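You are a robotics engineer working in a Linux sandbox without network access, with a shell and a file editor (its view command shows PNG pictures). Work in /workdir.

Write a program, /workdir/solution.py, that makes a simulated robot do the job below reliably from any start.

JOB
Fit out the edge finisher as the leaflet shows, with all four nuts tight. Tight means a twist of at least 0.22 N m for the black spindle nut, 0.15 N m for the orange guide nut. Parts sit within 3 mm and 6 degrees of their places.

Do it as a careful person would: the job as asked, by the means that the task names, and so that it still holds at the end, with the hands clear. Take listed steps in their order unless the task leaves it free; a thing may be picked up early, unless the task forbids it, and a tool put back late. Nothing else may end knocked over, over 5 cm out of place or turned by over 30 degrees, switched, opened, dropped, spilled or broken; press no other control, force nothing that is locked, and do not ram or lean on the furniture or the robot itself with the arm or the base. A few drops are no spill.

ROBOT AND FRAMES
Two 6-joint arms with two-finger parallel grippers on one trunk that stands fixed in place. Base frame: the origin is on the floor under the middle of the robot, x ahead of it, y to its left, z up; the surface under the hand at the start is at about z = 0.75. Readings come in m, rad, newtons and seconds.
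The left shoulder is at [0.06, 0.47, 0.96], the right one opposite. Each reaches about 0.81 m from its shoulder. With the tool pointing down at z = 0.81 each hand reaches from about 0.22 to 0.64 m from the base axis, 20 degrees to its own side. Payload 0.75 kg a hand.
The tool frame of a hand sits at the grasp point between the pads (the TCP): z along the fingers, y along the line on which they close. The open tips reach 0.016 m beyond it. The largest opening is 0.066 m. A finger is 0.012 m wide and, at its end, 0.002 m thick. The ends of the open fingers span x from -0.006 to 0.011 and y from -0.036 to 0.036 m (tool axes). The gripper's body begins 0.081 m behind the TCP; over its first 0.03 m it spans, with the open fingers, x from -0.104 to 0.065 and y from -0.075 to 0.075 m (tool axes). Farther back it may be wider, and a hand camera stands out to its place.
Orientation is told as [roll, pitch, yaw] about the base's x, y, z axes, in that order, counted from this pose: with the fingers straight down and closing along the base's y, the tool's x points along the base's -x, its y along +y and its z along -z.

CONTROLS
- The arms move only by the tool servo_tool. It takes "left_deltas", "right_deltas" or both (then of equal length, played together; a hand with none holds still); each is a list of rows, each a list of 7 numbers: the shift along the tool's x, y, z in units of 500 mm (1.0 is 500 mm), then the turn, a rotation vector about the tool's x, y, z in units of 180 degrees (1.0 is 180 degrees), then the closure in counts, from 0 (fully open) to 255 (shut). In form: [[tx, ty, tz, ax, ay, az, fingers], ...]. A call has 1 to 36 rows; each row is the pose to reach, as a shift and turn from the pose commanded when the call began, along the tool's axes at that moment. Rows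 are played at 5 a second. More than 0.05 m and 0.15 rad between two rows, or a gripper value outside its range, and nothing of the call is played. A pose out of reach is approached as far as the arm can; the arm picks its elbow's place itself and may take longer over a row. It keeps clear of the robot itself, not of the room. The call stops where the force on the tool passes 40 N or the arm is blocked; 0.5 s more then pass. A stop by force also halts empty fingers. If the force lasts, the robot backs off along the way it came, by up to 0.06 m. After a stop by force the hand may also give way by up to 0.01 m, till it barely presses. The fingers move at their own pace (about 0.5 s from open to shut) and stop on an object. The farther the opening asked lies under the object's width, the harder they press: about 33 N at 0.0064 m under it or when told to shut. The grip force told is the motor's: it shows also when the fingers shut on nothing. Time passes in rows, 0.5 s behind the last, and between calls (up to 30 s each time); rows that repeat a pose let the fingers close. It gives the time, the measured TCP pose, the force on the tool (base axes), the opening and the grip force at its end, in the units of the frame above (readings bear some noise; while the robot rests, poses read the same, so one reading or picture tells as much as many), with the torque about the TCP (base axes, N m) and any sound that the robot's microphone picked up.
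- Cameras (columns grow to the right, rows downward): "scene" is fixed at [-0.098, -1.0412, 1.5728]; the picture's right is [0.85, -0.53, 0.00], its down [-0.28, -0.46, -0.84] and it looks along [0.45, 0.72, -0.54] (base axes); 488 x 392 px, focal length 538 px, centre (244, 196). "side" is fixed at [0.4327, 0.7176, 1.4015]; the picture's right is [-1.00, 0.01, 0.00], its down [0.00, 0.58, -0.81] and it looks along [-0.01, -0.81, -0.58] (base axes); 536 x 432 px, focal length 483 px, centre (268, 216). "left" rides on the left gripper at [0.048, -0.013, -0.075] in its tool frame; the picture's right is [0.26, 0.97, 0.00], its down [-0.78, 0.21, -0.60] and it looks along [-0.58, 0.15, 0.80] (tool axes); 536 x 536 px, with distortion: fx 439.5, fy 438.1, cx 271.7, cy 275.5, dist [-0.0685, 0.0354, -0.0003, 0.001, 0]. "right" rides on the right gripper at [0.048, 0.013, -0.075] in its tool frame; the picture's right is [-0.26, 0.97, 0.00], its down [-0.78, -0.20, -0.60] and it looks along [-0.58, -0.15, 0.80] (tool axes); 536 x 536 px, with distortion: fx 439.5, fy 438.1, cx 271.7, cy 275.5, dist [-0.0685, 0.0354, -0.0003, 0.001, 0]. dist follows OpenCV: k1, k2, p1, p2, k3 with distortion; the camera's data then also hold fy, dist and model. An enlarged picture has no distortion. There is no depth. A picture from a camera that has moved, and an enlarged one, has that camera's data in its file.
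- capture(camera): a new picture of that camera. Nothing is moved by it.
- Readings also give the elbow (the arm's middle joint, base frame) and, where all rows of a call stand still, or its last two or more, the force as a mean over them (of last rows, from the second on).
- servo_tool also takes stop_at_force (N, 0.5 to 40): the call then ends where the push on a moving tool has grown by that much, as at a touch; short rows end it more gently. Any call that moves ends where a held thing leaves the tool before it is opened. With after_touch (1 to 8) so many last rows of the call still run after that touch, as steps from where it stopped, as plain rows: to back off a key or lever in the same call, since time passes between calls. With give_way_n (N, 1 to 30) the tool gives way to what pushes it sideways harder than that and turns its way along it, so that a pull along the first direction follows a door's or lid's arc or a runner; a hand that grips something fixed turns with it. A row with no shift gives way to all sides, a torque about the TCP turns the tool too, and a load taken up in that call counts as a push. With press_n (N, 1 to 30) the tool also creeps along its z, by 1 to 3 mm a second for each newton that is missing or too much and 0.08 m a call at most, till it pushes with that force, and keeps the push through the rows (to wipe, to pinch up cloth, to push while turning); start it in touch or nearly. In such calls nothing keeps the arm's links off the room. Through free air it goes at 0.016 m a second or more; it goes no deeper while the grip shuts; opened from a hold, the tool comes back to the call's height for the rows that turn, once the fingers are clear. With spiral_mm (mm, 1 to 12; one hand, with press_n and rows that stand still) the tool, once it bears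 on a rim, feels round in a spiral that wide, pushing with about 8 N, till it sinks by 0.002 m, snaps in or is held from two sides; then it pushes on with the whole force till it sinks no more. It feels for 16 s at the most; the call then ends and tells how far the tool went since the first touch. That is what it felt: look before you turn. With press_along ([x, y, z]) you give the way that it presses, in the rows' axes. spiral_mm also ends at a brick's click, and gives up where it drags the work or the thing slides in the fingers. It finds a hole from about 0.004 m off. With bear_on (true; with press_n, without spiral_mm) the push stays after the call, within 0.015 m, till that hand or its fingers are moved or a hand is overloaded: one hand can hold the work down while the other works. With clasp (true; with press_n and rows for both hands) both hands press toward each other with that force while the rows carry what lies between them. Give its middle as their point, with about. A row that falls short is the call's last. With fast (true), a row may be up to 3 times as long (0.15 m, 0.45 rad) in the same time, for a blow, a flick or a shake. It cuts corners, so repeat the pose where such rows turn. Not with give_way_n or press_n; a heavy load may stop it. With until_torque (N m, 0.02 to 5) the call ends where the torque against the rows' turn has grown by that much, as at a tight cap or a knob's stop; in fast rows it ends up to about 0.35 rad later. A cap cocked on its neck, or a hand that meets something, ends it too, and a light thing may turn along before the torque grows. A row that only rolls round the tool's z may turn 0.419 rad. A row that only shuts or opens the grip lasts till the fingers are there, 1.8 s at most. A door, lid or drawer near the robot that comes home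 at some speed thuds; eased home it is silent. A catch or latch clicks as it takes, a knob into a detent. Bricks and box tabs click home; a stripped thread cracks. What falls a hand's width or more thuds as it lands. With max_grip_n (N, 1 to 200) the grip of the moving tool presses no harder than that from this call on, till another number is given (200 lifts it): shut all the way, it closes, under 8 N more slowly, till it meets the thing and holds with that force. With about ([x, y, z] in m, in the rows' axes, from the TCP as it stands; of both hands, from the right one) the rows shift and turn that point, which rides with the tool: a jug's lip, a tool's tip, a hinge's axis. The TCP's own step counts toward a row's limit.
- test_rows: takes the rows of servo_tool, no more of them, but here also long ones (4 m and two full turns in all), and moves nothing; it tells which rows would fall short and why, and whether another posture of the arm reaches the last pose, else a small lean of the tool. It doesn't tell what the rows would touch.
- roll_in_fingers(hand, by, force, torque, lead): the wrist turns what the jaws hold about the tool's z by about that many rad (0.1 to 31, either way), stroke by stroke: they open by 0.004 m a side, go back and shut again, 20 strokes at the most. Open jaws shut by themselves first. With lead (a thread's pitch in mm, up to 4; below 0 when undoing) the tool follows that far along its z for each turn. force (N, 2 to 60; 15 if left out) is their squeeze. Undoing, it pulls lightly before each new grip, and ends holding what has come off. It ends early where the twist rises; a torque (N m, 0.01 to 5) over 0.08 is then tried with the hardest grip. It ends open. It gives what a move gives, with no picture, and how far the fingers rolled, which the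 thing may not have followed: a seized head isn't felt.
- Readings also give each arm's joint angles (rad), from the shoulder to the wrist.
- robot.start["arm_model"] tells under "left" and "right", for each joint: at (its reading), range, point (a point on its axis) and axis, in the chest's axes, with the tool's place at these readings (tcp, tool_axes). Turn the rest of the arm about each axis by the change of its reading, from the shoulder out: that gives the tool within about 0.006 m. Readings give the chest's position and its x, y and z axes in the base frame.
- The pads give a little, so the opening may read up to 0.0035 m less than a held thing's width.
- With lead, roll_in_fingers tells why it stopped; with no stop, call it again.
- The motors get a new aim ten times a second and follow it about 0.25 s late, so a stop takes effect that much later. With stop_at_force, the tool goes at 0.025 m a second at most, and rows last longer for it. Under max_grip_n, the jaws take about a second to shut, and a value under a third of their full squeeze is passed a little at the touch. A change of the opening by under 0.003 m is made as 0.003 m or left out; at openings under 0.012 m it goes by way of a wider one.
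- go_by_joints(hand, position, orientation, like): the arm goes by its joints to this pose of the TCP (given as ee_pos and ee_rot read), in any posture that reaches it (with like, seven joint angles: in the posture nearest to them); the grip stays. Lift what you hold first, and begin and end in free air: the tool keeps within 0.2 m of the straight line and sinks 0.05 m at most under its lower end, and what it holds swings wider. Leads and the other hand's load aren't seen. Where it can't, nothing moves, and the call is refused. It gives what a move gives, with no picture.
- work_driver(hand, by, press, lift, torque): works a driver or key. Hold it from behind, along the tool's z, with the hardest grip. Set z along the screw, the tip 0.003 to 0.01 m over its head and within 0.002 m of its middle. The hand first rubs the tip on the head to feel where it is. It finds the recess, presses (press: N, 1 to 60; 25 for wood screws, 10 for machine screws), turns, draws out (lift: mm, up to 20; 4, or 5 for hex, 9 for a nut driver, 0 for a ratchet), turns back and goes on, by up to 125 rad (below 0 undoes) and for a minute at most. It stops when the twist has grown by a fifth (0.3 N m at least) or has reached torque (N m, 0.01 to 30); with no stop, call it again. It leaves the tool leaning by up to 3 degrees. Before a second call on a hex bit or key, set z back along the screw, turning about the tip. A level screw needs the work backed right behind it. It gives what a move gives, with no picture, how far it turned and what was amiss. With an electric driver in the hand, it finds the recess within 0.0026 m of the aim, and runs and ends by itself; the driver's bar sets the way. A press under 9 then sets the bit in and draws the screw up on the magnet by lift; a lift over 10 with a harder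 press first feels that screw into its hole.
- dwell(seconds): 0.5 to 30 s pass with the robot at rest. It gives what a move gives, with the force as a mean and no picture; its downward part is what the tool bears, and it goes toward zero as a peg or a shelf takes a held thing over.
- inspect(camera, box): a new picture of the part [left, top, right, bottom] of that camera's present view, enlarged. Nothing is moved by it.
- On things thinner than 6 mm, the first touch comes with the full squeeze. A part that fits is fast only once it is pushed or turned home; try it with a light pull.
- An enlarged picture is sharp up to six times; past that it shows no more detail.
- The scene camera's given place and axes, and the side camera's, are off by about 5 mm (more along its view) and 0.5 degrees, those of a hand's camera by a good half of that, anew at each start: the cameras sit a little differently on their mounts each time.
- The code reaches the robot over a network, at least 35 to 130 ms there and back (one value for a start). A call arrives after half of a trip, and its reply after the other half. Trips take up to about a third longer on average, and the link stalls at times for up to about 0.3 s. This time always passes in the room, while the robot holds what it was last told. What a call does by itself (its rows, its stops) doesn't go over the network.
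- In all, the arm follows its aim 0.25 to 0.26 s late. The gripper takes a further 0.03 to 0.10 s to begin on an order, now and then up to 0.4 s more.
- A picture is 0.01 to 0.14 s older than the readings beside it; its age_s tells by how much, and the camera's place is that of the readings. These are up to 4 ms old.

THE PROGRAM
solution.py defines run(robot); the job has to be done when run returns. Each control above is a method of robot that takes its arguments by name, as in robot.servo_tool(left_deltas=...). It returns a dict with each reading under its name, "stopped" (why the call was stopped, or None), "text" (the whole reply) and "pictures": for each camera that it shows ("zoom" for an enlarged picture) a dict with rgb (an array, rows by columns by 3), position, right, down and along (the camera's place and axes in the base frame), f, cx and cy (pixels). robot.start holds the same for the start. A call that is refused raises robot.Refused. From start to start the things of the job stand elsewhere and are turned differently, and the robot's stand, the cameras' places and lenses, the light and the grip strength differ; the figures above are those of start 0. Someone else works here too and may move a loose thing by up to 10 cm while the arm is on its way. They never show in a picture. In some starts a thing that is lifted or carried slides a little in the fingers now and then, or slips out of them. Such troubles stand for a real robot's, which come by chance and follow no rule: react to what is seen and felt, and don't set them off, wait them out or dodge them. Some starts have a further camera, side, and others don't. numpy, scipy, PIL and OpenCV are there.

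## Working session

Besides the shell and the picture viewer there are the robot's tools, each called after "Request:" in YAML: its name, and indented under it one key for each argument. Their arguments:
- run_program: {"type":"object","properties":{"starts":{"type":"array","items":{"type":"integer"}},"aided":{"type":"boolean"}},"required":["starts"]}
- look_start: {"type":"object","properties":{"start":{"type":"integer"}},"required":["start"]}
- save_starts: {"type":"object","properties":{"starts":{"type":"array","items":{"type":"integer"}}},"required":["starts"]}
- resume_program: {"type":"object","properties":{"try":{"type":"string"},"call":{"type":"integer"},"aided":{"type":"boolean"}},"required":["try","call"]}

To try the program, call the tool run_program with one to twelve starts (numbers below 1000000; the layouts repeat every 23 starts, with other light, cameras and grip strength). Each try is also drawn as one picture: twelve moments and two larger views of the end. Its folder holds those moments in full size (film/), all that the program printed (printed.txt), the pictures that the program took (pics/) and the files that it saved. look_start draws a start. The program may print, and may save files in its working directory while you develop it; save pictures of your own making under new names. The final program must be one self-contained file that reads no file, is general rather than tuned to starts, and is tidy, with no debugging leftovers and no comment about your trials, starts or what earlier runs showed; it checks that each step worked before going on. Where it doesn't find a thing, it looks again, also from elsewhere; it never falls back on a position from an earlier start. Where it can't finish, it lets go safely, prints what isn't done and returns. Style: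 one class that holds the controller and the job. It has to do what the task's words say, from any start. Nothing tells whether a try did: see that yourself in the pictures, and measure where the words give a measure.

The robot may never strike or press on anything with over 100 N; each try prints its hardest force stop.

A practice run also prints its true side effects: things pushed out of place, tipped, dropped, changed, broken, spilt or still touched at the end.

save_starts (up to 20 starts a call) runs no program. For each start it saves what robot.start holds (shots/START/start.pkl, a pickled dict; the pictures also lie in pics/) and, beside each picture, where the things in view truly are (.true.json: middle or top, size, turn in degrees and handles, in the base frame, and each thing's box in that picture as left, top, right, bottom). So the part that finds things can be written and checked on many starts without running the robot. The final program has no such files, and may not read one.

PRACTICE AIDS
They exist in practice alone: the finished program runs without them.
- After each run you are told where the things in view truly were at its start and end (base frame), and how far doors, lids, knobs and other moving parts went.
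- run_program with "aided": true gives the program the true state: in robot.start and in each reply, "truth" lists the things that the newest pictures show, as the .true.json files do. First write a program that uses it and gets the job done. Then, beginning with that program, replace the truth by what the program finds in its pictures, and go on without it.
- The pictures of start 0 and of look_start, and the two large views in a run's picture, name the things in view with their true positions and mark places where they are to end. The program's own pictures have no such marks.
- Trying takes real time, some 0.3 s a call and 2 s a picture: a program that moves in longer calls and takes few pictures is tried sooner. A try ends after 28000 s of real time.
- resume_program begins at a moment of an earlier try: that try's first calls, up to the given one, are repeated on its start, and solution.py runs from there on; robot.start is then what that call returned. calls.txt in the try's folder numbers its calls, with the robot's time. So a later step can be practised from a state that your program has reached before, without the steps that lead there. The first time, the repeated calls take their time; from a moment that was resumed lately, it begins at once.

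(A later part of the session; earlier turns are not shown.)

```bash
cd /workdir; for s in 1 3 9; do cut -c1-150 runs/032_start$s/o.txt | grep -v '^SAVED' | awk '{print}' | sed 's/experiment//' | head -30; done
```

```text
#97 STOCK missing [] weakest [('burnisher', 2.5), ('wax', 2.52), ('collar', 2.53)]
#101     d [0.4 0.2 0.4] [ 0.  -0.1 -0. ] share 0.70 at [-131.8 -273.8  -51.6] tilt [-0.1 -0. ] w 65.9 ([0.313, -0.364, 0.754], 7.0, 0)
#104     d [-0.4 -0.2  0.5] [-0.  -0.1 -0. ] share 0.69 at [-132.1 -274.1  -51.1] tilt [-0.2 -0.1] w 65.9 ([0.313, -0.364, 0.754], 7.0, 0)
#108     d [-0.   0.2 -0.1] [-0.  -0.1 -0. ] share 0.62 at [  77.5 -259.9  -52.1] tilt [-0.1 -0. ] w 65.9 ([0.522, -0.35, 0.766], -177.0, 0)
#111     d [ 0.  -0.3  0.2] [ 0.  -0.2 -0. ] share 0.65 at [  77.6 -260.2  -51.9] tilt [-0.3 -0.1] w 65.9 ([0.522, -0.35, 0.766], -177.0, 0)
#115     d [0.  0.  0.5] [-0.  -0.1 -0.1] share 0.69 at [ -19.5 -207.2  -51.5] tilt [-0.1 -0.1] w 65.9 ([0.425, -0.298, 0.758], 9.0, 0)
#118     d [-0.3 -0.3  0.3] [ 0.  -0.1 -0.1] share 0.71 at [ -19.6 -207.6  -51.1] tilt [-0.2 -0.1] w 65.9 ([0.425, -0.298, 0.758], 9.0, 0)
#122     d [-0.1 -0.1  0.2] [ 0.  -0.1 -0.1] share 0.73 at [  91.9 -203.1  -51.8] tilt [-0.1 -0. ] w 65.9 ([0.537, -0.293, 0.756], 63.0, 0)
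#125     d [-0.2  0.2  0.4] [-0. -0. -0.] share 0.69 at [  91.7 -203.   -51.4] tilt [-0.1 -0.1] w 65.9 ([0.537, -0.293, 0.756], 63.0, 0)
#129     d [ 1.2  0.6 -0. ] [ 0.  -0.1  0. ] share 0.38 at [-207.9 -130.6  -52. ] tilt [-0.1 -0. ] w 65.9 ([0.237, -0.221, 0.758], 135.0, 0)
#132     d [-0.2 -0.2  0.3] [ 0.1 -0.1  0.1] share 0.40 at [-208.  -130.9  -51.7] tilt [-0.1 -0.2] w 65.9 ([0.237, -0.221, 0.758], 135.0, 0)
#136     d [0.5 0.1 0.2] [ 0.   0.  -0.1] share 0.52 at [ 120.1 -105.8  -51.8] tilt [ 0. -0.] w 65.9 ([0.564, -0.196, 0.759], 145.0, 0)
#139     d [-0.2  0.   0.1] [ 0.1 -0.  -0.1] share 0.54 at [ 119.8 -105.8  -51.8] tilt [-0.  -0.1] w 65.9 ([0.564, -0.196, 0.759], 145.0, 0)
#142     d [ 0.5 -0.7 -0.4] [ 0.1  0.2 -0.5] share 0.56 at [142.2 -34.3 -52.4] tilt [ 0.2 -0.1] w 65.9 ([0.587, -0.124, 0.777], -175.0, 0)
#145     d [ 0.2 -0.1  0.2] [ 0.  -0.  -0.4] share 0.56 at [142.5 -34.4 -52.2] tilt [ 0.2 -0.1] w 65.9 ([0.587, -0.124, 0.777], -175.0, 0)
#151     d [ 0.1  1.6 -0.1] [ 0.  -0.1  0. ] share 0.30 at [ 10.7 222.6 -52.1] tilt [-0.1  0. ] w 65.9 ([0.455, 0.131, 0.771], -166.0, 0)
#154     d [-0.7 -1.2 -0.2] [-0.   0.1  0. ] share 0.39 at [  9.3 222.2 -52.3] tilt [-0.  0.] w 65.9 ([0.455, 0.131, 0.771], -166.0, 0)
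#93 STOCK missing [] weakest [('burnisher', 2.23), ('felt', 2.38), ('jar', 2.39)]
#97     d [0.2 0.6 0.7] [-0.1 -0.  -0. ] share 0.72 at [-151.4 -278.7  -51.3] tilt [-0.1  0. ] w 66.0 ([0.294, -0.169, 0.758], 35.0, 0)
#100     d [-0.2 -0.2  0.6] [-0.   0.  -0.1] share 0.76 at [-151.4 -278.9  -50.7] tilt [-0.1  0. ] w 66.0 ([0.294, -0.169, 0.758], 35.0, 0)
#104     d [-0.1  0.1  0.5] [-0.1 -0.1 -0. ] share 0.73 at [ 155.7 -276.8  -51.5] tilt [-0.1  0. ] w 66.0 ([0.601, -0.166, 0.758], -163.0, 0
#107     d [0.1 0.1 0.5] [-0.1 -0.1  0. ] share 0.74 at [ 155.7 -276.7  -51. ] tilt [-0.2  0.1] w 66.0 ([0.601, -0.166, 0.758], -163.0, 0)
#111     d [0.5 0.6 0.6] [-0.2 -0.1  0. ] share 0.73 at [-211.  -206.6  -51.4] tilt [-0.1  0.1] w 66.0 ([0.234, -0.097, 0.756], 132.0, 0)
#114     d [-0.1 -0.1  0.6] [-0.1 -0.  -0. ] share 0.70 at [-211.1 -206.8  -50.8] tilt [-0.2  0.2] w 66.0 ([0.234, -0.097, 0.756], 132.0, 0)
#118     d [0.1 0.6 0.4] [-0.1  0.   0. ] share 0.57 at [  -0.8 -201.4  -51.6] tilt [-0.   0.1] w 66.0 ([0.444, -0.092, 0.759], 82.0, 0)
#121     d [-0.3 -0.2  0.2] [-0.1 -0.   0. ] share 0.57 at [  -0.8 -201.8  -51.4] tilt [-0.1  0.1] w 66.0 ([0.444, -0.092, 0.759], 82.0, 0)
#125     d [0.1 0.4 0.4] [ 0.  -0.1 -0. ] share 0.80 at [  73.2 -200.6  -51.6] tilt [-0.  -0.1] w 66.0 ([0.518, -0.09, 0.754], 13.0, 0)
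#128     d [ 0.  -0.3  0.6] [-0.1 -0.1  0. ] share 0.83 at [  73.3 -200.8  -51. ] tilt [-0.1 -0. ] w 66.0 ([0.518, -0.09, 0.754], 13.0, 0)
#133     d [0.2 0.3 0.4] [-0. -0.  0.] share 0.67 at [ -86.6 -157.1  -51.6] tilt [-0.1 -0. ] w 66.0 ([0.358, -0.047, 0.766], -60.0, 0)
#136     d [-0.1 -0.1  0.4] [-0. -0. -0.] share 0.69 at [ -86.5 -157.2  -51.2] tilt [-0.1 -0. ] w 66.0 ([0.358, -0.047, 0.766], -60.0, 0)
#142     d [0.  0.3 0.4] [-0.1  0.1 -1.5] share 0.67 at [117.    9.1 -51.6] tilt [0.1 0.1] w 66.0 ([0.563, 0.119, 0.777], -108.0, 0)
#145     d [-0.1  0.2  0.5] [-0.1  0.1  0.1] share 0.67 at [117.    9.3 -51.2] tilt [0.3 0.1] w 66.0 ([0.563, 0.119, 0.777], -108.0, 0)
#149     d [ 1.   0.3 -0.1] [ 0.3  0.  -0.1] share 0.81 at [-218.4   69.5  -52.1] tilt [ 0.3 -0. ] w 66.0 ([0.227, 0.179, 0.756], 82.0, 0)
#152     d [-0.3  0.3 -0. ] [0.2 0.2 0. ] share 0.85 at [-218.7   69.2  -52.1] tilt [0.5 0.1] w 66.0 ([0.227, 0.179, 0.756], 82.0, 0)
#156     d [-1.   0.3  0.3] [0.1 0.1 0. ] share 0.34 at [-108.8   94.8  -51.7] tilt [ 0.1 -0.1] w 66.0 ([0.337, 0.204, 0.771], -26.0, 0)
#159     d [0.7 0.2 0.4] [ 0.1  0.  -0. ] share 0.43 at [-108.2   95.   -51.4] tilt [ 0.2 -0.2] w 66.0 ([0.337, 0.204, 0.771], -26.0, 0)
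#163     d [ 0.1  0.1 -0.2] [ 0.1 -0.1 -0.1] share 0.43 at [-132.7  246.3  -52.2] tilt [-0.1 -0. ] w 66.0 ([0.313, 0.357, 0.77], -151.0, 0)
#166     d [-0.2  0.2 -0.3] [-0.1 -0.  -0. ] share 0.48 at [-132.8  246.5  -52.5] tilt [-0.2  0.1] w 66.0 ([0.313, 0.357, 0.77], -151.0, 0)
#93 STOCK missing [] weakest [('felt', 2.23), ('guide', 2.45), ('jar', 2.45)]
#97     d [ 0.  -0.5  0.3] [ 0.  -0.  -0.1] share 0.70 at [   8.  -304.   -51.7] tilt [-0.  -0.1] w 66.0 ([0.504, -0.343, 0.766], 162.0, 0)
#100     d [-0.2  0.   0.4] [ 0. -0. -0.] share 0.66 at [   7.8 -304.1  -51.2] tilt [-0.  -0.1] w 66.0 ([0.504, -0.343, 0.766], 162.0, 0)
#105     d [0.5 0.2 0.2] [ 0.1 -0.  -0.1] share 0.56 at [-145.9 -257.7  -51.8] tilt [ 0.  -0.1] w 66.0 ([0.35, -0.298, 0.759], 159.0, 0)
#108     d [-0.2 -0.   0.2] [ 0.1 -0.  -0.1] share 0.58 at [-146.  -257.8  -51.6] tilt [ 0.1 -0.1] w 66.0 ([0.35, -0.298, 0.759], 159.0, 0)
#112     d [ 1.6 -2.  -0.3] [ 0. -0.  0.] share 0.74 at [ 215.3 -256.7  -52.3] tilt [-0. -0.] w 66.0 ([0.711, -0.296, 0.758], 25.0, 0)
#115     d [ 0.2 -0.3 -0. ] [ 0.  -0.1  0. ] share 0.61 at [ 215.5 -257.   -52.3] tilt [-0.1 -0.1] w 66.0 ([0.711, -0.296, 0.758], 25.0, 0)
#119     d [1.1 0.1 0.2] [ 0.1 -0.  -0. ] share 0.72 at [  93.8 -213.2  -51.8] tilt [-0.  -0.1] w 66.0 ([0.59, -0.252, 0.754], -128.0, 0)
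#122     d [-0.2 -0.1  0.3] [ 0.  -0.  -0.1] share 0.80 at [  93.7 -213.4  -51.4] tilt [-0.  -0.1] w 66.0 ([0.59, -0.252, 0.754], -128.0, 0)
#125     d [-1.1  1.3  0.2] [ 0.1 -0.1 -0.3] share 0.66 at [-219.  -179.7  -51.8] tilt [-0.1 -0.1] w 66.0 ([0.277, -0.22, 0.777], 13.0, 0)
#128     d [-0.   0.1  0. ] [-0.  0. -0.] share 0.70 at [-219.1 -179.6  -51.8] tilt [-0.1 -0.1] w 66.0 ([0.277, -0.22, 0.777], 13.0, 0)
#132     d [-0.1 -0.8  0.4] [-0.  -0.1  0. ] share 0.69 at [-107.1 -144.8  -51.6] tilt [-0.1 -0. ] w 66.0 ([0.388, -0.185, 0.758], 17.0, 0)
#135     d [0.1 0.1 0.3] [-0.  -0.1 -0. ] share 0.68 at [-107.  -144.7  -51.3] tilt [-0.2 -0.1] w 66.0 ([0.388, -0.185, 0.758], 17.0, 0)
#141     d [-0.3 -0.9  0.2] [-0.1  0.   0. ] share 0.36 at [  1.5 230.2 -51.8] tilt [0.1 0. ] w 66.0 ([0.497, 0.19, 0.771], -60.0, 0)
#144     d [-0.   0.2  0.5] [-0. -0. -0.] share 0.42 at [  1.6 230.4 -51.2] tilt [0. 0.] w 66.0 ([0.497, 0.19, 0.771], -60.0, 0)
#148     d [ 0.3 -0.8  0.4] [ 0.  -0.1  0. ] share 0.65 at [115.9 233.6 -51.6] tilt [-0.1  0. ] w 66.0 ([0.611, 0.194, 0.77], -133.0, 0)
#151     d [-0.4  0.1  0.4] [-0.  -0.1  0. ] share 0.64 at [115.6 233.9 -51.2] tilt [-0.1  0.1] w 66.0 ([0.611, 0.194, 0.77], -133.0, 0)
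```

```bash
cd /workdir && ls && wc -l src/* dev/*.py && cat src/00_head.py src/10_arm.py
```

```text
__pycache__
dev
pics
runs
shots
solution.py
src
start0
v
   268 src/00_head.py
   238 src/10_arm.py
   347 src/20_fit.py
    46 src/30_parts.py
   154 src/35_survey.py
   123 src/40_room.py
    88 src/45_plan.py
   229 src/50_hands.py
    76 src/60_job.py
    14 dev/a1.py
    22 dev/a2.py
    52 dev/a3.py
    54 dev/a4.py
    13 dev/a5.py
    17 dev/a6.py
    19 dev/a7.py
    47 dev/a8.py
    62 dev/base.py
    33 dev/coarse.py
    33 dev/cover.py
    22 dev/d1.py
    37 dev/d2.py
    10 dev/d3.py
    28 dev/d4.py
    14 dev/e1.py
    21 dev/e2.py
    21 dev/e3.py
    16 dev/e4.py
    17 dev/e5.py
    11 dev/e6.py
    10 dev/e7.py
    18 dev/e8.py
     7 dev/g1.py
    19 dev/g2.py
   104 dev/hook.py
    13 dev/mont.py
    31 dev/off.py
    27 dev/p1.py
    30 dev/p2.py
    19 dev/p3.py
    17 dev/p4.py
    15 dev/plot.py
    25 dev/shape.py
     8 dev/t1.py
    29 dev/t2.py
    14 dev/t3.py
    13 dev/t4.py
    12 dev/t5.py
    18 dev/t6.py
     8 dev/t7.py
    16 dev/tri.py
   109 dev/trk.py
    18 dev/x1.py
     9 dev/x10.py
    17 dev/x11.py
    20 dev/x2.py
    10 dev/x3.py
    16 dev/x4.py
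    14 dev/x5.py
    19 dev/x6.py
    15 dev/x7.py
    17 dev/x8.py
    26 dev/x9.py
    57 dev/xlib.py
  2932 total
"""Fit out the edge finisher as its leaflet shows.

Lengths are in mm, angles in rad. Poses are 4 x 4 matrices. "World" is the robot's base frame as the
hand cameras see it. A hand's pose is that of its tip frame: the tool's axes, midway between the
ends of the fingers.
"""
from collections import namedtuple
from types import SimpleNamespace

import cv2
import numpy as np
from scipy.spatial.transform import Rotation

HANDS = ("left", "right")
JOINTS = [0, 1, 3, 4, 5, 6]            # the entries of a joint reading that move
UP = np.array([0.0, 0.0, 1.0])
TOOL_DOWN = np.diag([-1.0, 1.0, -1.0])
TABLE = 750.0
WRIST = 200.0                          # from the wrist's centre to the tool's grasp point
REACH = 600.0                          # farthest the wrist's centre is sent from the shoulder
TRUNK = 143.0                          # a hand stays ahead of this x
LOOKOUT_HEIGHT = 1035.0
OPEN = 66.0
TIP = np.array([3.5, 0.0, 16.0])       # the ends of the fingers in the tool frame

# The machine's frame: in the middle of its top plate, x toward its back, y to the left.
PLATE_HEIGHT = 52.0
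PLATE = (81.4, 126.6)
BODY = (85.0, 130.0)
POSTS = {                              # x, y, radius, height
    "short spindle": (12.2, 50.0, 5.0, 74.0),
    "long spindle": (12.2, -50.0, 5.0, 94.0),
    "left stud": (-59.8, 95.0, 3.0, 25.6),
    "right stud": (-59.8, -95.0, 3.0, 25.6),
}
ROUND_SOCKET = (58.2, 103.0, 21.7, 13.5)
SQUARE_SOCKET = (60.1, -106.0, 14.7, 16.0)
SITES = {**POSTS, "round socket": ROUND_SOCKET, "square socket": SQUARE_SOCKET, "studs": (-59.8, 0.0, 3.0, 25.6)}
SWITCH = (-89.0, -98.0, 7.0, 17.0, -12.0)      # x, y, half sizes and top of the room that the fingers leave it
PITCH = {"black nut": 1.5, "orange nut": 1.0}
TIGHTENING_GRIP = 24.0                 # N; the fingers slip before a thread can strip
TWIST = {"black nut": 0.46, "orange nut": 0.32}    # about twice what counts as tight, in N m

# A part's frame lies in the middle of its underside. Its radius is half its width if it is not round.
# The face of its top ends in a bevel that drops to the rim; the mouth is the radius of its hole at the top.
Shape = namedtuple("Shape", "radius height face rim drop mouth")
PARTS = {
    "collar": Shape(16.0, 9.0, 15.1, 15.9, 0.9, 6.25),
    "drum": Shape(21.1, 42.0, 20.05, 21.0, 1.2, 6.2),
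    "burnisher": Shape(24.0, 32.0, 22.75, 24.0, 1.2, 6.2),
    "spacer": Shape(11.0, 12.0, 10.1, 11.0, 0.9, 6.2),
    "felt": Shape(27.0, 18.0, 24.5, 27.0, 2.0, 6.2),
    "black nut": Shape(17.0, 16.0, 15.9, 0.0, 0.0, 5.9),
    "orange nut": Shape(12.5, 16.0, 11.45, 0.0, 0.0, 3.9),
    "jar": Shape(16.5, 40.0, 15.8, 16.8, 1.0, 0.0),
    "wax": Shape(10.0, 55.0, 9.55, 0.0, 0.5, 0.0),
    "guide": Shape(12.0, 12.0, 11.8, 0.0, 0.5, 4.0),
}
GUIDE_HALF_LENGTH = 110.0
GUIDE_HOLE = 95.0
GRIPS = {                              # how far above a part's underside the fingers may end, the best first
    "collar": (2.5,), "drum": (17.0, 26.0, 34.0), "burnisher": (13.0, 24.0), "spacer": (3.5,), "felt": (6.0, 10.0),
    "black nut": (5.0, 9.0), "orange nut": (5.0, 9.0), "jar": (21.0, 32.0), "wax": (29.0, 43.0), "guide": (3.5,),
}
LEANS = (0.0, 0.1, 0.2, 0.3, 0.4, 0.5, 0.6, -0.15, -0.3)
SLACK = 4.0                            # the least gap between an open finger and a part
RELAY_COST = 5.0                       # of setting a part down on the way, beside the costs of the grasps

# Colours, counted from that of the table's wood: ranges of log brightness, log red / green, log green / blue.
WOOD = ((-0.9, 0.35), (-0.05, 0.05), (-0.09, 0.09))
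BENCH = ((-0.5, 0.15), (-0.24, -0.19), (-0.36, -0.3))
DARK = ((-1.3, -0.4), (-0.22, -0.13), (-0.35, -0.24))
CREAM = ((0.15, 0.7), (-0.2, -0.11), (-0.28, -0.17))
YELLOW = ((-0.7, 0.6), (-0.1, 0.1), (0.2, 0.6))
TINTS = {
    "collar": ((-0.3, 1.0), (-0.24, -0.13), (-0.37, -0.24)),
    "drum": DARK,
    "burnisher": ((-1.1, -0.1), (-0.08, 0.35), (-0.3, -0.09)),
    "spacer": YELLOW,
    "felt": CREAM,
    "black nut": DARK,
    "orange nut": ((-0.6, 0.2), (0.2, 0.5), (0.1, 0.9)),
    "jar": ((-0.7, 0.2), (-0.8, -0.33), (-1.0, -0.52)),
    "wax": YELLOW,
    "guide": CREAM,
}

# The job: each part with its place in the machine's frame, in the leaflet's order.
Step = namedtuple("Step", "kind site seat")
STEPS = [
    Step("jar", "round socket", 0.0), Step("wax", "square socket", 0.0),
    Step("collar", "short spindle", 0.0), Step("collar", "long spindle", 0.0),
    Step("drum", "short spindle", 9.0), Step("burnisher", "long spindle", 9.0),
    Step("spacer", "long spindle", 41.0),
    Step("felt", "long spindle", 53.0),
    Step("collar", "short spindle", 51.0), Step("collar", "long spindle", 71.0),
    Step("black nut", "short spindle", 60.0), Step("black nut", "long spindle", 80.0),
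    Step("guide", "studs", 0.0),
    Step("orange nut", "left stud", 12.0), Step("orange nut", "right stud", 12.0),
]

ATTEMPTS = 3                           # at each step
MAP = (380, 480)                       # half the size of the maps of the table, which lie in the machine's frame


class Setback(Exception):
    """A step did not work out."""


# ---------------------------------------------------------------------------------------- geometry

def turn(vector):
    return cv2.Rodrigues(np.asarray(vector, float).reshape(3))[0]


def turn_vector(rotation):
    return Rotation.from_matrix(rotation).as_rotvec()


def pose(rotation=None, position=(0, 0, 0)):
    result = np.eye(4)
    result[:3, 3] = position
    if rotation is not None:
        result[:3, :3] = rotation
    return result


def inverse(p):
    return pose(p[:3, :3].T, -p[:3, :3].T @ p[:3, 3])


def apply(p, points):
    return np.asarray(points, float) @ p[:3, :3].T + p[:3, 3]


def shifted(p, shift):
    return pose(p[:3, :3], p[:3, 3] + shift)


def nudge(step):
    """The pose of a small shift and turn, given as six numbers."""
    return pose(turn(step[3:]), step[:3])


def difference(a, b):
    """The shift and turn from a to b, in a's axes."""
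    relative = inverse(a) @ b
    return np.r_[relative[:3, 3], turn_vector(relative[:3, :3])]


def between(a, b, share):
    return a @ nudge(difference(a, b) * share)


def attitude(yaw, lean):
    """Fingers closing level, leaning from straight down toward the direction yaw."""
    return turn(UP * yaw) @ turn([0, -lean, 0]) @ TOOL_DOWN


def wrap(angle, period=2 * np.pi):
    return (angle + period / 2) % period - period / 2


def levelled(p, z):
    """The same place and heading, upright and at this height."""
    return pose(turn(UP * heading(p[:, 0])), (p[0, 3], p[1, 3], z))


def heading(vector):
    return float(np.arctan2(vector[1], vector[0]))


def along(angle):
    return np.array([np.cos(angle), np.sin(angle), 0.0])


def lattice(extent, step):
    """Points that fill a box of these half sizes round the origin."""
    axes = [np.arange(-round(half / step), round(half / step) + 1) * step for half in extent]
    return np.stack(np.meshgrid(*axes, indexing="ij"), -1).reshape(-1, len(axes))


def segment(a, b, count):
    """Points on a straight edge, with its direction."""
    a, b = np.asarray(a, float), np.asarray(b, float)
    share = (np.arange(count) + 0.5) / count
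    return a + share[:, None] * (b - a), np.tile((b - a) / np.linalg.norm(b - a), (count, 1))


def arc(centre, radius, z, start, end, count):
    """Points on a level arc, with its direction."""
    angle = start + (np.arange(count) + 0.5) / count * (end - start)
    cos, sin = np.cos(angle), np.sin(angle)
    points = np.stack([centre[0] + radius * cos, centre[1] + radius * sin, np.full(count, z)], 1)
    return points, np.stack([-sin, cos, np.zeros(count)], 1)


def cylinder_outline(eye, centre, radius, low, high, count):
    """The near foot, a side, the far rim and the other side of an upright cylinder."""
    offset = eye[:2] - centre[:2]
    middle = heading(offset)
    half = np.arccos(min(radius / max(np.linalg.norm(offset), 1e-6), 0.999))
    first, second = (np.asarray(centre[:2]) + radius * along(middle + s * half)[:2] for s in (1, -1))
    side = max(2, int((high - low) / 4))
    return [arc(centre, radius, low, middle - half, middle + half, count),
            segment([*first, low], [*first, high], side),
            arc(centre, radius, high, middle + half, middle - half + 2 * np.pi, count),
            segment([*second, high], [*second, low], side)]


def box_outline(eye, centre, half, low, high, spacing):
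    """The outline of an upright box, and the near edges of its top."""
    corners = [np.asarray(centre[:2]) + np.multiply(half, s) for s in ((1, -1), (1, 1), (-1, 1), (-1, -1))]
    facing = [(eye[:2] - c) @ along(i * np.pi / 2)[:2] > 0 for i, c in enumerate(corners)]
    outline, creases = [], []
    for i, a in enumerate(corners):
        b = corners[(i + 1) % 4]
        count = max(2, int(np.linalg.norm(b - a) / spacing))
        z, following = (low if facing[k % 4] else high for k in (i, i + 1))
        outline.append(segment([*a, z], [*b, z], count))
        if facing[i]:
            creases.append(segment([*a, high], [*b, high], count))
        if following != z:
            outline.append(segment([*b, z], [*b, following], max(2, int((high - low) / spacing))))
    return outline, creases


def gather(edges):
    """Join (edge, polarity) pairs. Polarity: 1 lighter inside, -1 darker inside, 0 any contrast."""
    return (np.vstack([e[0] for e, _ in edges]), np.vstack([e[1] for e, _ in edges]),
            np.concatenate([np.full(len(e[0]), p) for e, p in edges]))


def hidden(points, eye, centre, radius, low, high):
    """Which points an upright cylinder hides from the eye."""
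    rays = eye - points
    rise = np.where(np.abs(rays[:, 2]) < 1e-6, 1e-6, rays[:, 2])
    first, last = (np.clip((z - points[:, 2]) / rise, 0, 1) for z in (low, high))
    nearest = ((np.asarray(centre[:2]) - points[:, :2]) * rays[:, :2]).sum(1) / ((rays[:, :2] ** 2).sum(1) + 1e-9)
    nearest = np.clip(nearest, first, last)
    gap = np.linalg.norm(points[:, :2] + nearest[:, None] * rays[:, :2] - centre[:2], axis=1)
    return (gap < radius) & (last > first)


def behind_machine(points, eye):
    """Which points the machine's body hides from the eye."""
    rays = eye - points
    rays[np.abs(rays) < 1e-6] = 1e-6
    low, high = ((corner - points) / rays for corner in ((-BODY[0], -BODY[1], -PLATE_HEIGHT), (*BODY, 0)))
    return np.maximum(np.minimum(low, high).max(-1), 0) < np.maximum(low, high).min(-1)


def disc(radius):
    return cv2.getStructuringElement(cv2.MORPH_ELLIPSE, (2 * radius + 1, 2 * radius + 1))


def agreement(tints, ranges):
    """How well colours lie within these ranges, from 0 to 1."""
    low, high = np.transpose(ranges).astype("f4")
    excess = np.maximum(low - tints, tints - high) / np.float32([0.15, 0.04, 0.05])
    return np.clip(1 - excess.max(-1), 0, 1)


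def sample(image, pixels):
    return cv2.remap(image, pixels[..., 0].astype("f4"), pixels[..., 1].astype("f4"), cv2.INTER_LINEAR,
                     borderMode=cv2.BORDER_REPLICATE)


class EdgeFinisherJob:
    """The controller of both arms and the job that they do."""

    def __init__(self, robot):
        self.robot = robot
        self.reading = robot.start
        self.arm = {hand: self.describe_arm(hand) for hand in HANDS}
        self.machine = None
        self.sightings = []            # pictures of the machine, for the calibration
        self.fitted = []               # the parts that are on the machine
        self.loose = []                # the parts that lie about
        self.clutter = np.full(np.multiply(MAP, 2) + 1, -PLATE_HEIGHT, "f4")     # the height of other things

    # ------------------------------------------------------------------------------------ kinematics

    def describe_arm(self, hand):
        model = self.robot.start["arm_model"][hand]
        chest = 1000 * np.array(self.robot.start["chest position"])
        axes = np.array(model["axis"])[JOINTS]
        points = 1000 * np.array(model["point"])[JOINTS] + chest
        tool = pose(Rotation.from_matrix(np.array(model["tool_axes"]).T).as_matrix(),
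                    1000 * np.array(model["tcp"]) + chest)
        mount = inverse(tool) @ self.given_pose(self.robot.start["pictures"][hand])
        arm = SimpleNamespace(
            axes=axes / np.linalg.norm(axes, axis=1)[:, None], points=points, tool=tool,
            at=np.array(model["at"])[JOINTS], limits=np.array(model["range"])[JOINTS], shoulder=points[1],
            side=1 if hand == "left" else -1, mount=mount, tip=inverse(mount) @ pose(None, TIP),
            errors=np.zeros(17), closure=0, held=None, parked=False)
        arm.lag = self.friction(arm, arm.at)[0]
        return arm

    @staticmethod
    def forward(arm, angles):
        """The tool's pose as the motors tell it, and the joints' axes and points on them."""
        moved, axes, points = np.eye(4), np.empty((6, 3)), np.empty((6, 3))
        for i in range(6):
            axes[i], points[i] = moved[:3, :3] @ arm.axes[i], apply(moved, arm.points[i])
            rotation = turn(arm.axes[i] * (angles[i] - arm.at[i]))
            moved = moved @ pose(rotation, arm.points[i] - rotation @ arm.points[i])
        return moved @ arm.tool, axes, points

    def jacobian(self, arm, angles):
        tool, axes, points = self.forward(arm, angles)
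        return tool, np.vstack([np.cross(axes, tool[:3, 3] - points).T, axes.T])

    def solve(self, arm, target, angles):
        """The joint angles for a tool pose, nearest to the given ones."""
        scale = np.array([1, 1, 1, WRIST, WRIST, WRIST])
        for _ in range(40):
            tool, jacobian = self.jacobian(arm, angles)
            error = scale * np.r_[target[:3, 3] - tool[:3, 3], turn_vector(target[:3, :3] @ tool[:3, :3].T)]
            if np.abs(error).max() < 0.01:
                break
            jacobian = jacobian * scale[:, None]
            step = np.linalg.solve(jacobian.T @ jacobian + np.eye(6), jacobian.T @ error)
            angles = angles + step * min(1.0, 0.3 / np.abs(step).max())
            angles[2] = max(angles[2], 0.25)
        return angles

    def read_tool(self, hand):
        rotation = Rotation.from_euler("xyz", self.reading[hand + "_ee_rot"]).as_matrix() @ TOOL_DOWN
        return pose(rotation, 1000 * np.array(self.reading[hand + "_ee_pos"]))

    def read_angles(self, hand):
        return self.solve(self.arm[hand], self.read_tool(hand), np.array(self.reading[hand + "_joint angles"])[JOINTS])

    def opening(self, hand):
        return 1000 * self.reading[hand + "_grip_width"]

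    def deviation(self, arm, angles):
        """What turns a pose told by the motors into the true one: the base's shift and tilt, the joints' offsets."""
        _, axes, points = self.forward(arm, angles)
        result = pose(None, arm.errors[:3])
        for axis, point, error in zip([(1, 0, 0), (0, 1, 0), *axes], [points[0], points[0], *points], arm.errors[3:11]):
            rotation = turn(np.multiply(axis, error))
            result = result @ pose(rotation, point - rotation @ point)
        return result

    def camera_pose(self, arm, tool, angles):
        return self.deviation(arm, angles) @ tool @ arm.mount @ nudge(arm.errors[11:])

    def tip_pose(self, hand):
        arm = self.arm[hand]
        return self.camera_pose(arm, self.read_tool(hand), self.read_angles(hand)) @ arm.tip

    def angles_for(self, arm, tip, angles):
        """The joint readings at which the fingers truly have this pose, or the nearest within reach."""
        tool = self.within_reach(arm, tip) @ self.tool_in_tip(arm)
        for _ in range(2):
            angles = self.solve(arm, inverse(self.deviation(arm, angles)) @ tool, angles)
        return angles

    @staticmethod
    def tool_in_tip(arm):
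        return inverse(arm.mount @ nudge(arm.errors[11:]) @ arm.tip)

    def stretch(self, arm, tips):
        """From the shoulder to the wrist's centre, for one or many poses of the fingers."""
        wrist = self.tool_in_tip(arm) @ (0, 0, -WRIST, 1)
        return (tips @ wrist)[..., :3] - arm.shoulder - arm.errors[:3]

    @staticmethod
    def room_to_trunk(tips):
        hull = np.array([(x, y, z, 1) for x in (-108, 62) for y in (-75, 75) for z in (-97, -235)])
        return (tips[..., 0, :] @ hull.T).min(-1) - TRUNK

    def within_reach(self, arm, tip):
        """The nearest pose of the fingers at this height that the arm can take."""
        wrist = self.stretch(arm, tip)
        room = np.sqrt(max(REACH ** 2 - wrist[2] ** 2, 1.0)) / np.linalg.norm(wrist[:2])
        tip = shifted(tip, np.r_[wrist[:2] * min(room - 1, 0), 0])
        return shifted(tip, (max(-self.room_to_trunk(tip), 0), 0, 0))

    # ---------------------------------------------------------------------------------------- motion

    def friction(self, arm, angles):
        """How far each joint's aim leads it at rest, and the half width of its dead band."""
        stretch = np.linalg.norm((self.forward(arm, angles)[2][4] - arm.shoulder)[:2]) / 1000
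        return (np.array([0, -0.005 - 0.042 * stretch, -0.006, 0, 0, 0]),
                np.array([0.002, 0.0075 + 0.024 * stretch, 0.0055, 0.0025, 0.0035, 0.003]))

    def call(self, name, **arguments):
        reply = getattr(self.robot, name)(**arguments)
        if "left_ee_pos" in reply:
            self.reading = reply
        return reply

    def play(self, hand, steps, **options):
        """Play shifts and turns of the aim, each counted from the present aim in its axes."""
        rows = [[*(step[:3] / 500).tolist(), *(step[3:] / np.pi).tolist(), self.arm[hand].closure] for step in steps]
        return self.call("servo_tool", **{hand + "_deltas": rows}, **options)["stopped"]

    def drive(self, hand, aims, free=True, **options):
        """Send the joints' aims along a path and keep track of how far they lead the joints."""
        arm = self.arm[hand]
        arm.parked = False
        before = self.read_angles(hand)
        poses = [self.forward(arm, before + arm.lag)[0]]
        for aim in aims:
            start, end = poses[-1], self.forward(arm, aim)[0]
            step = difference(start, end)
            count = int(max(np.linalg.norm(step[:3]) / 45, np.linalg.norm(step[3:]) / 0.135)) + 1
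            poses += [between(start, end, (k + 1) / count) for k in range(count)]
        stopped = None
        for first in range(0, len(poses) - 1, 36):
            stopped = self.play(hand, [difference(poses[first], p) for p in poses[first + 1:first + 37]], **options)
            if stopped:
                break
        self.track_lag(hand, before, None if stopped else aims[-1], free)
        return stopped

    def track_lag(self, hand, before, aim, free):
        arm = self.arm[hand]
        angles = self.read_angles(hand)
        sag, band = self.friction(arm, angles)
        arm.lag = sag if aim is None else aim - angles
        if free:
            arm.lag = np.clip(arm.lag, sag - band, sag + band)

    def follow(self, hand, tips, pace=40.0, free=True, **options):
        """Move the fingers through these poses, by pace per row, with the joints' friction allowed for."""
        arm = self.arm[hand]
        angles, last = self.read_angles(hand), self.tip_pose(hand)
        sag, band = self.friction(arm, angles)
        lead, aims = np.clip((arm.lag - sag) / band, -1, 1), []
        for tip in tips:
            step = difference(last, tip)
            count = int(max(np.linalg.norm(step[:3]), 330 * np.linalg.norm(step[3:])) / pace) + 1
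            for k in range(count):
                following = self.angles_for(arm, between(last, tip, (k + 1) / count), angles)
                lead = np.clip(lead + (following - angles) / 0.0015, -1, 1)
                angles = following
                sag, band = self.friction(arm, angles)
                aims.append(self.reachable_aim(arm, angles + sag + band * lead))
            last = tip
        return self.drive(hand, aims + aims[-1:], free, **options)

    @staticmethod
    def reachable_aim(arm, aim):
        return np.clip(aim, arm.limits[:, 0] + 0.05, arm.limits[:, 1] - 0.05)

    def trim(self, hand, shift, height_weight=0.35):
        """A small shift of the fingers. Turning the aim is coarse, so only its position is changed."""
        arm = self.arm[hand]
        angles = self.read_angles(hand)
        sag, band = self.friction(arm, angles)
        aim, aim_jacobian = self.jacobian(arm, angles + arm.lag)
        tool, jacobian = self.jacobian(arm, angles)
        motion = jacobian[:3] + np.cross(jacobian[3:].T, tool[:3, :3] @ TIP).T
        response = np.linalg.inv(aim_jacobian)[:, :3]
        grid = np.stack(np.meshgrid(*[np.linspace(-1, 1, 13)] * 3), -1).reshape(-1, 3)
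        best = np.asarray(shift, float)
        for size in ((6, 6, 14), (1.5, 1.5, 4), (0.3, 0.3, 1)):
            tries = best + grid * size
            lead = arm.lag - sag + tries @ response.T
            moved = (lead - np.clip(lead, -band, band)) @ motion.T
            cost = (((moved - shift) * (1, 1, height_weight)) ** 2).sum(1) + 0.002 * (tries ** 2).sum(1)
            best = tries[cost.argmin()]
        stopped = self.play(hand, [np.r_[aim[:3, :3].T @ best, 0, 0, 0]] * 2)
        self.track_lag(hand, angles, None if stopped else angles + arm.lag + response @ best, True)
        return best

    def settle(self, hand, tip, point=(0, 0, 0), level=0.4, height=1.5, angle=0.02):
        """Bring a point that rides with the fingers to where it is in the pose tip. Tells what is missing."""
        for attempt in range(12):
            now = self.tip_pose(hand)
            error = apply(tip, point) - apply(now, point)
            askew = np.linalg.norm(difference(now, tip)[3:])
            coarse = askew > angle or np.linalg.norm(error[:2]) > 4 or abs(error[2]) > 4 + height
            if coarse and attempt < 4:
                self.follow(hand, [tip], pace=10)
            elif np.linalg.norm(error[:2]) > level or abs(error[2]) > height:
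                self.trim(hand, np.clip(error, -5, 5))
            else:
                break
        return apply(tip, point) - apply(self.tip_pose(hand), point)

    def sink(self, hand, goal, point, push=10.0):
        """Lower a point that rides with the fingers straight down to the goal. Tells how far above it stays."""
        pressed, sidesteps = 0.0, 0
        for _ in range(40):
            error = goal - apply(self.tip_pose(hand), point)
            if error[2] > -0.6 or pressed > push:
                break
            sidesteps = sidesteps + 1 if np.linalg.norm(error[:2]) > 0.8 and sidesteps < 3 else 0
            asked = self.trim(hand, np.r_[np.clip(error[:2], -2, 2), 0 if sidesteps else max(error[2], -2.5)])
            sunk = goal[2] - apply(self.tip_pose(hand), point)[2] - error[2]
            pressed = 0.0 if sunk > 1.5 else max(pressed - asked[2] - sunk, 0.0)
        return apply(self.tip_pose(hand), point)[2] - goal[2]

    def ask_opening(self, hand, width):
        """The fingers go to this opening during the next move."""
        self.arm[hand].closure = int(np.clip(round(255 * (1 - width / OPEN)), 0, 255))

    def set_opening(self, hand, width, **options):
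        self.ask_opening(hand, width)
        self.play(hand, [np.zeros(6)] * 2, **options)
```

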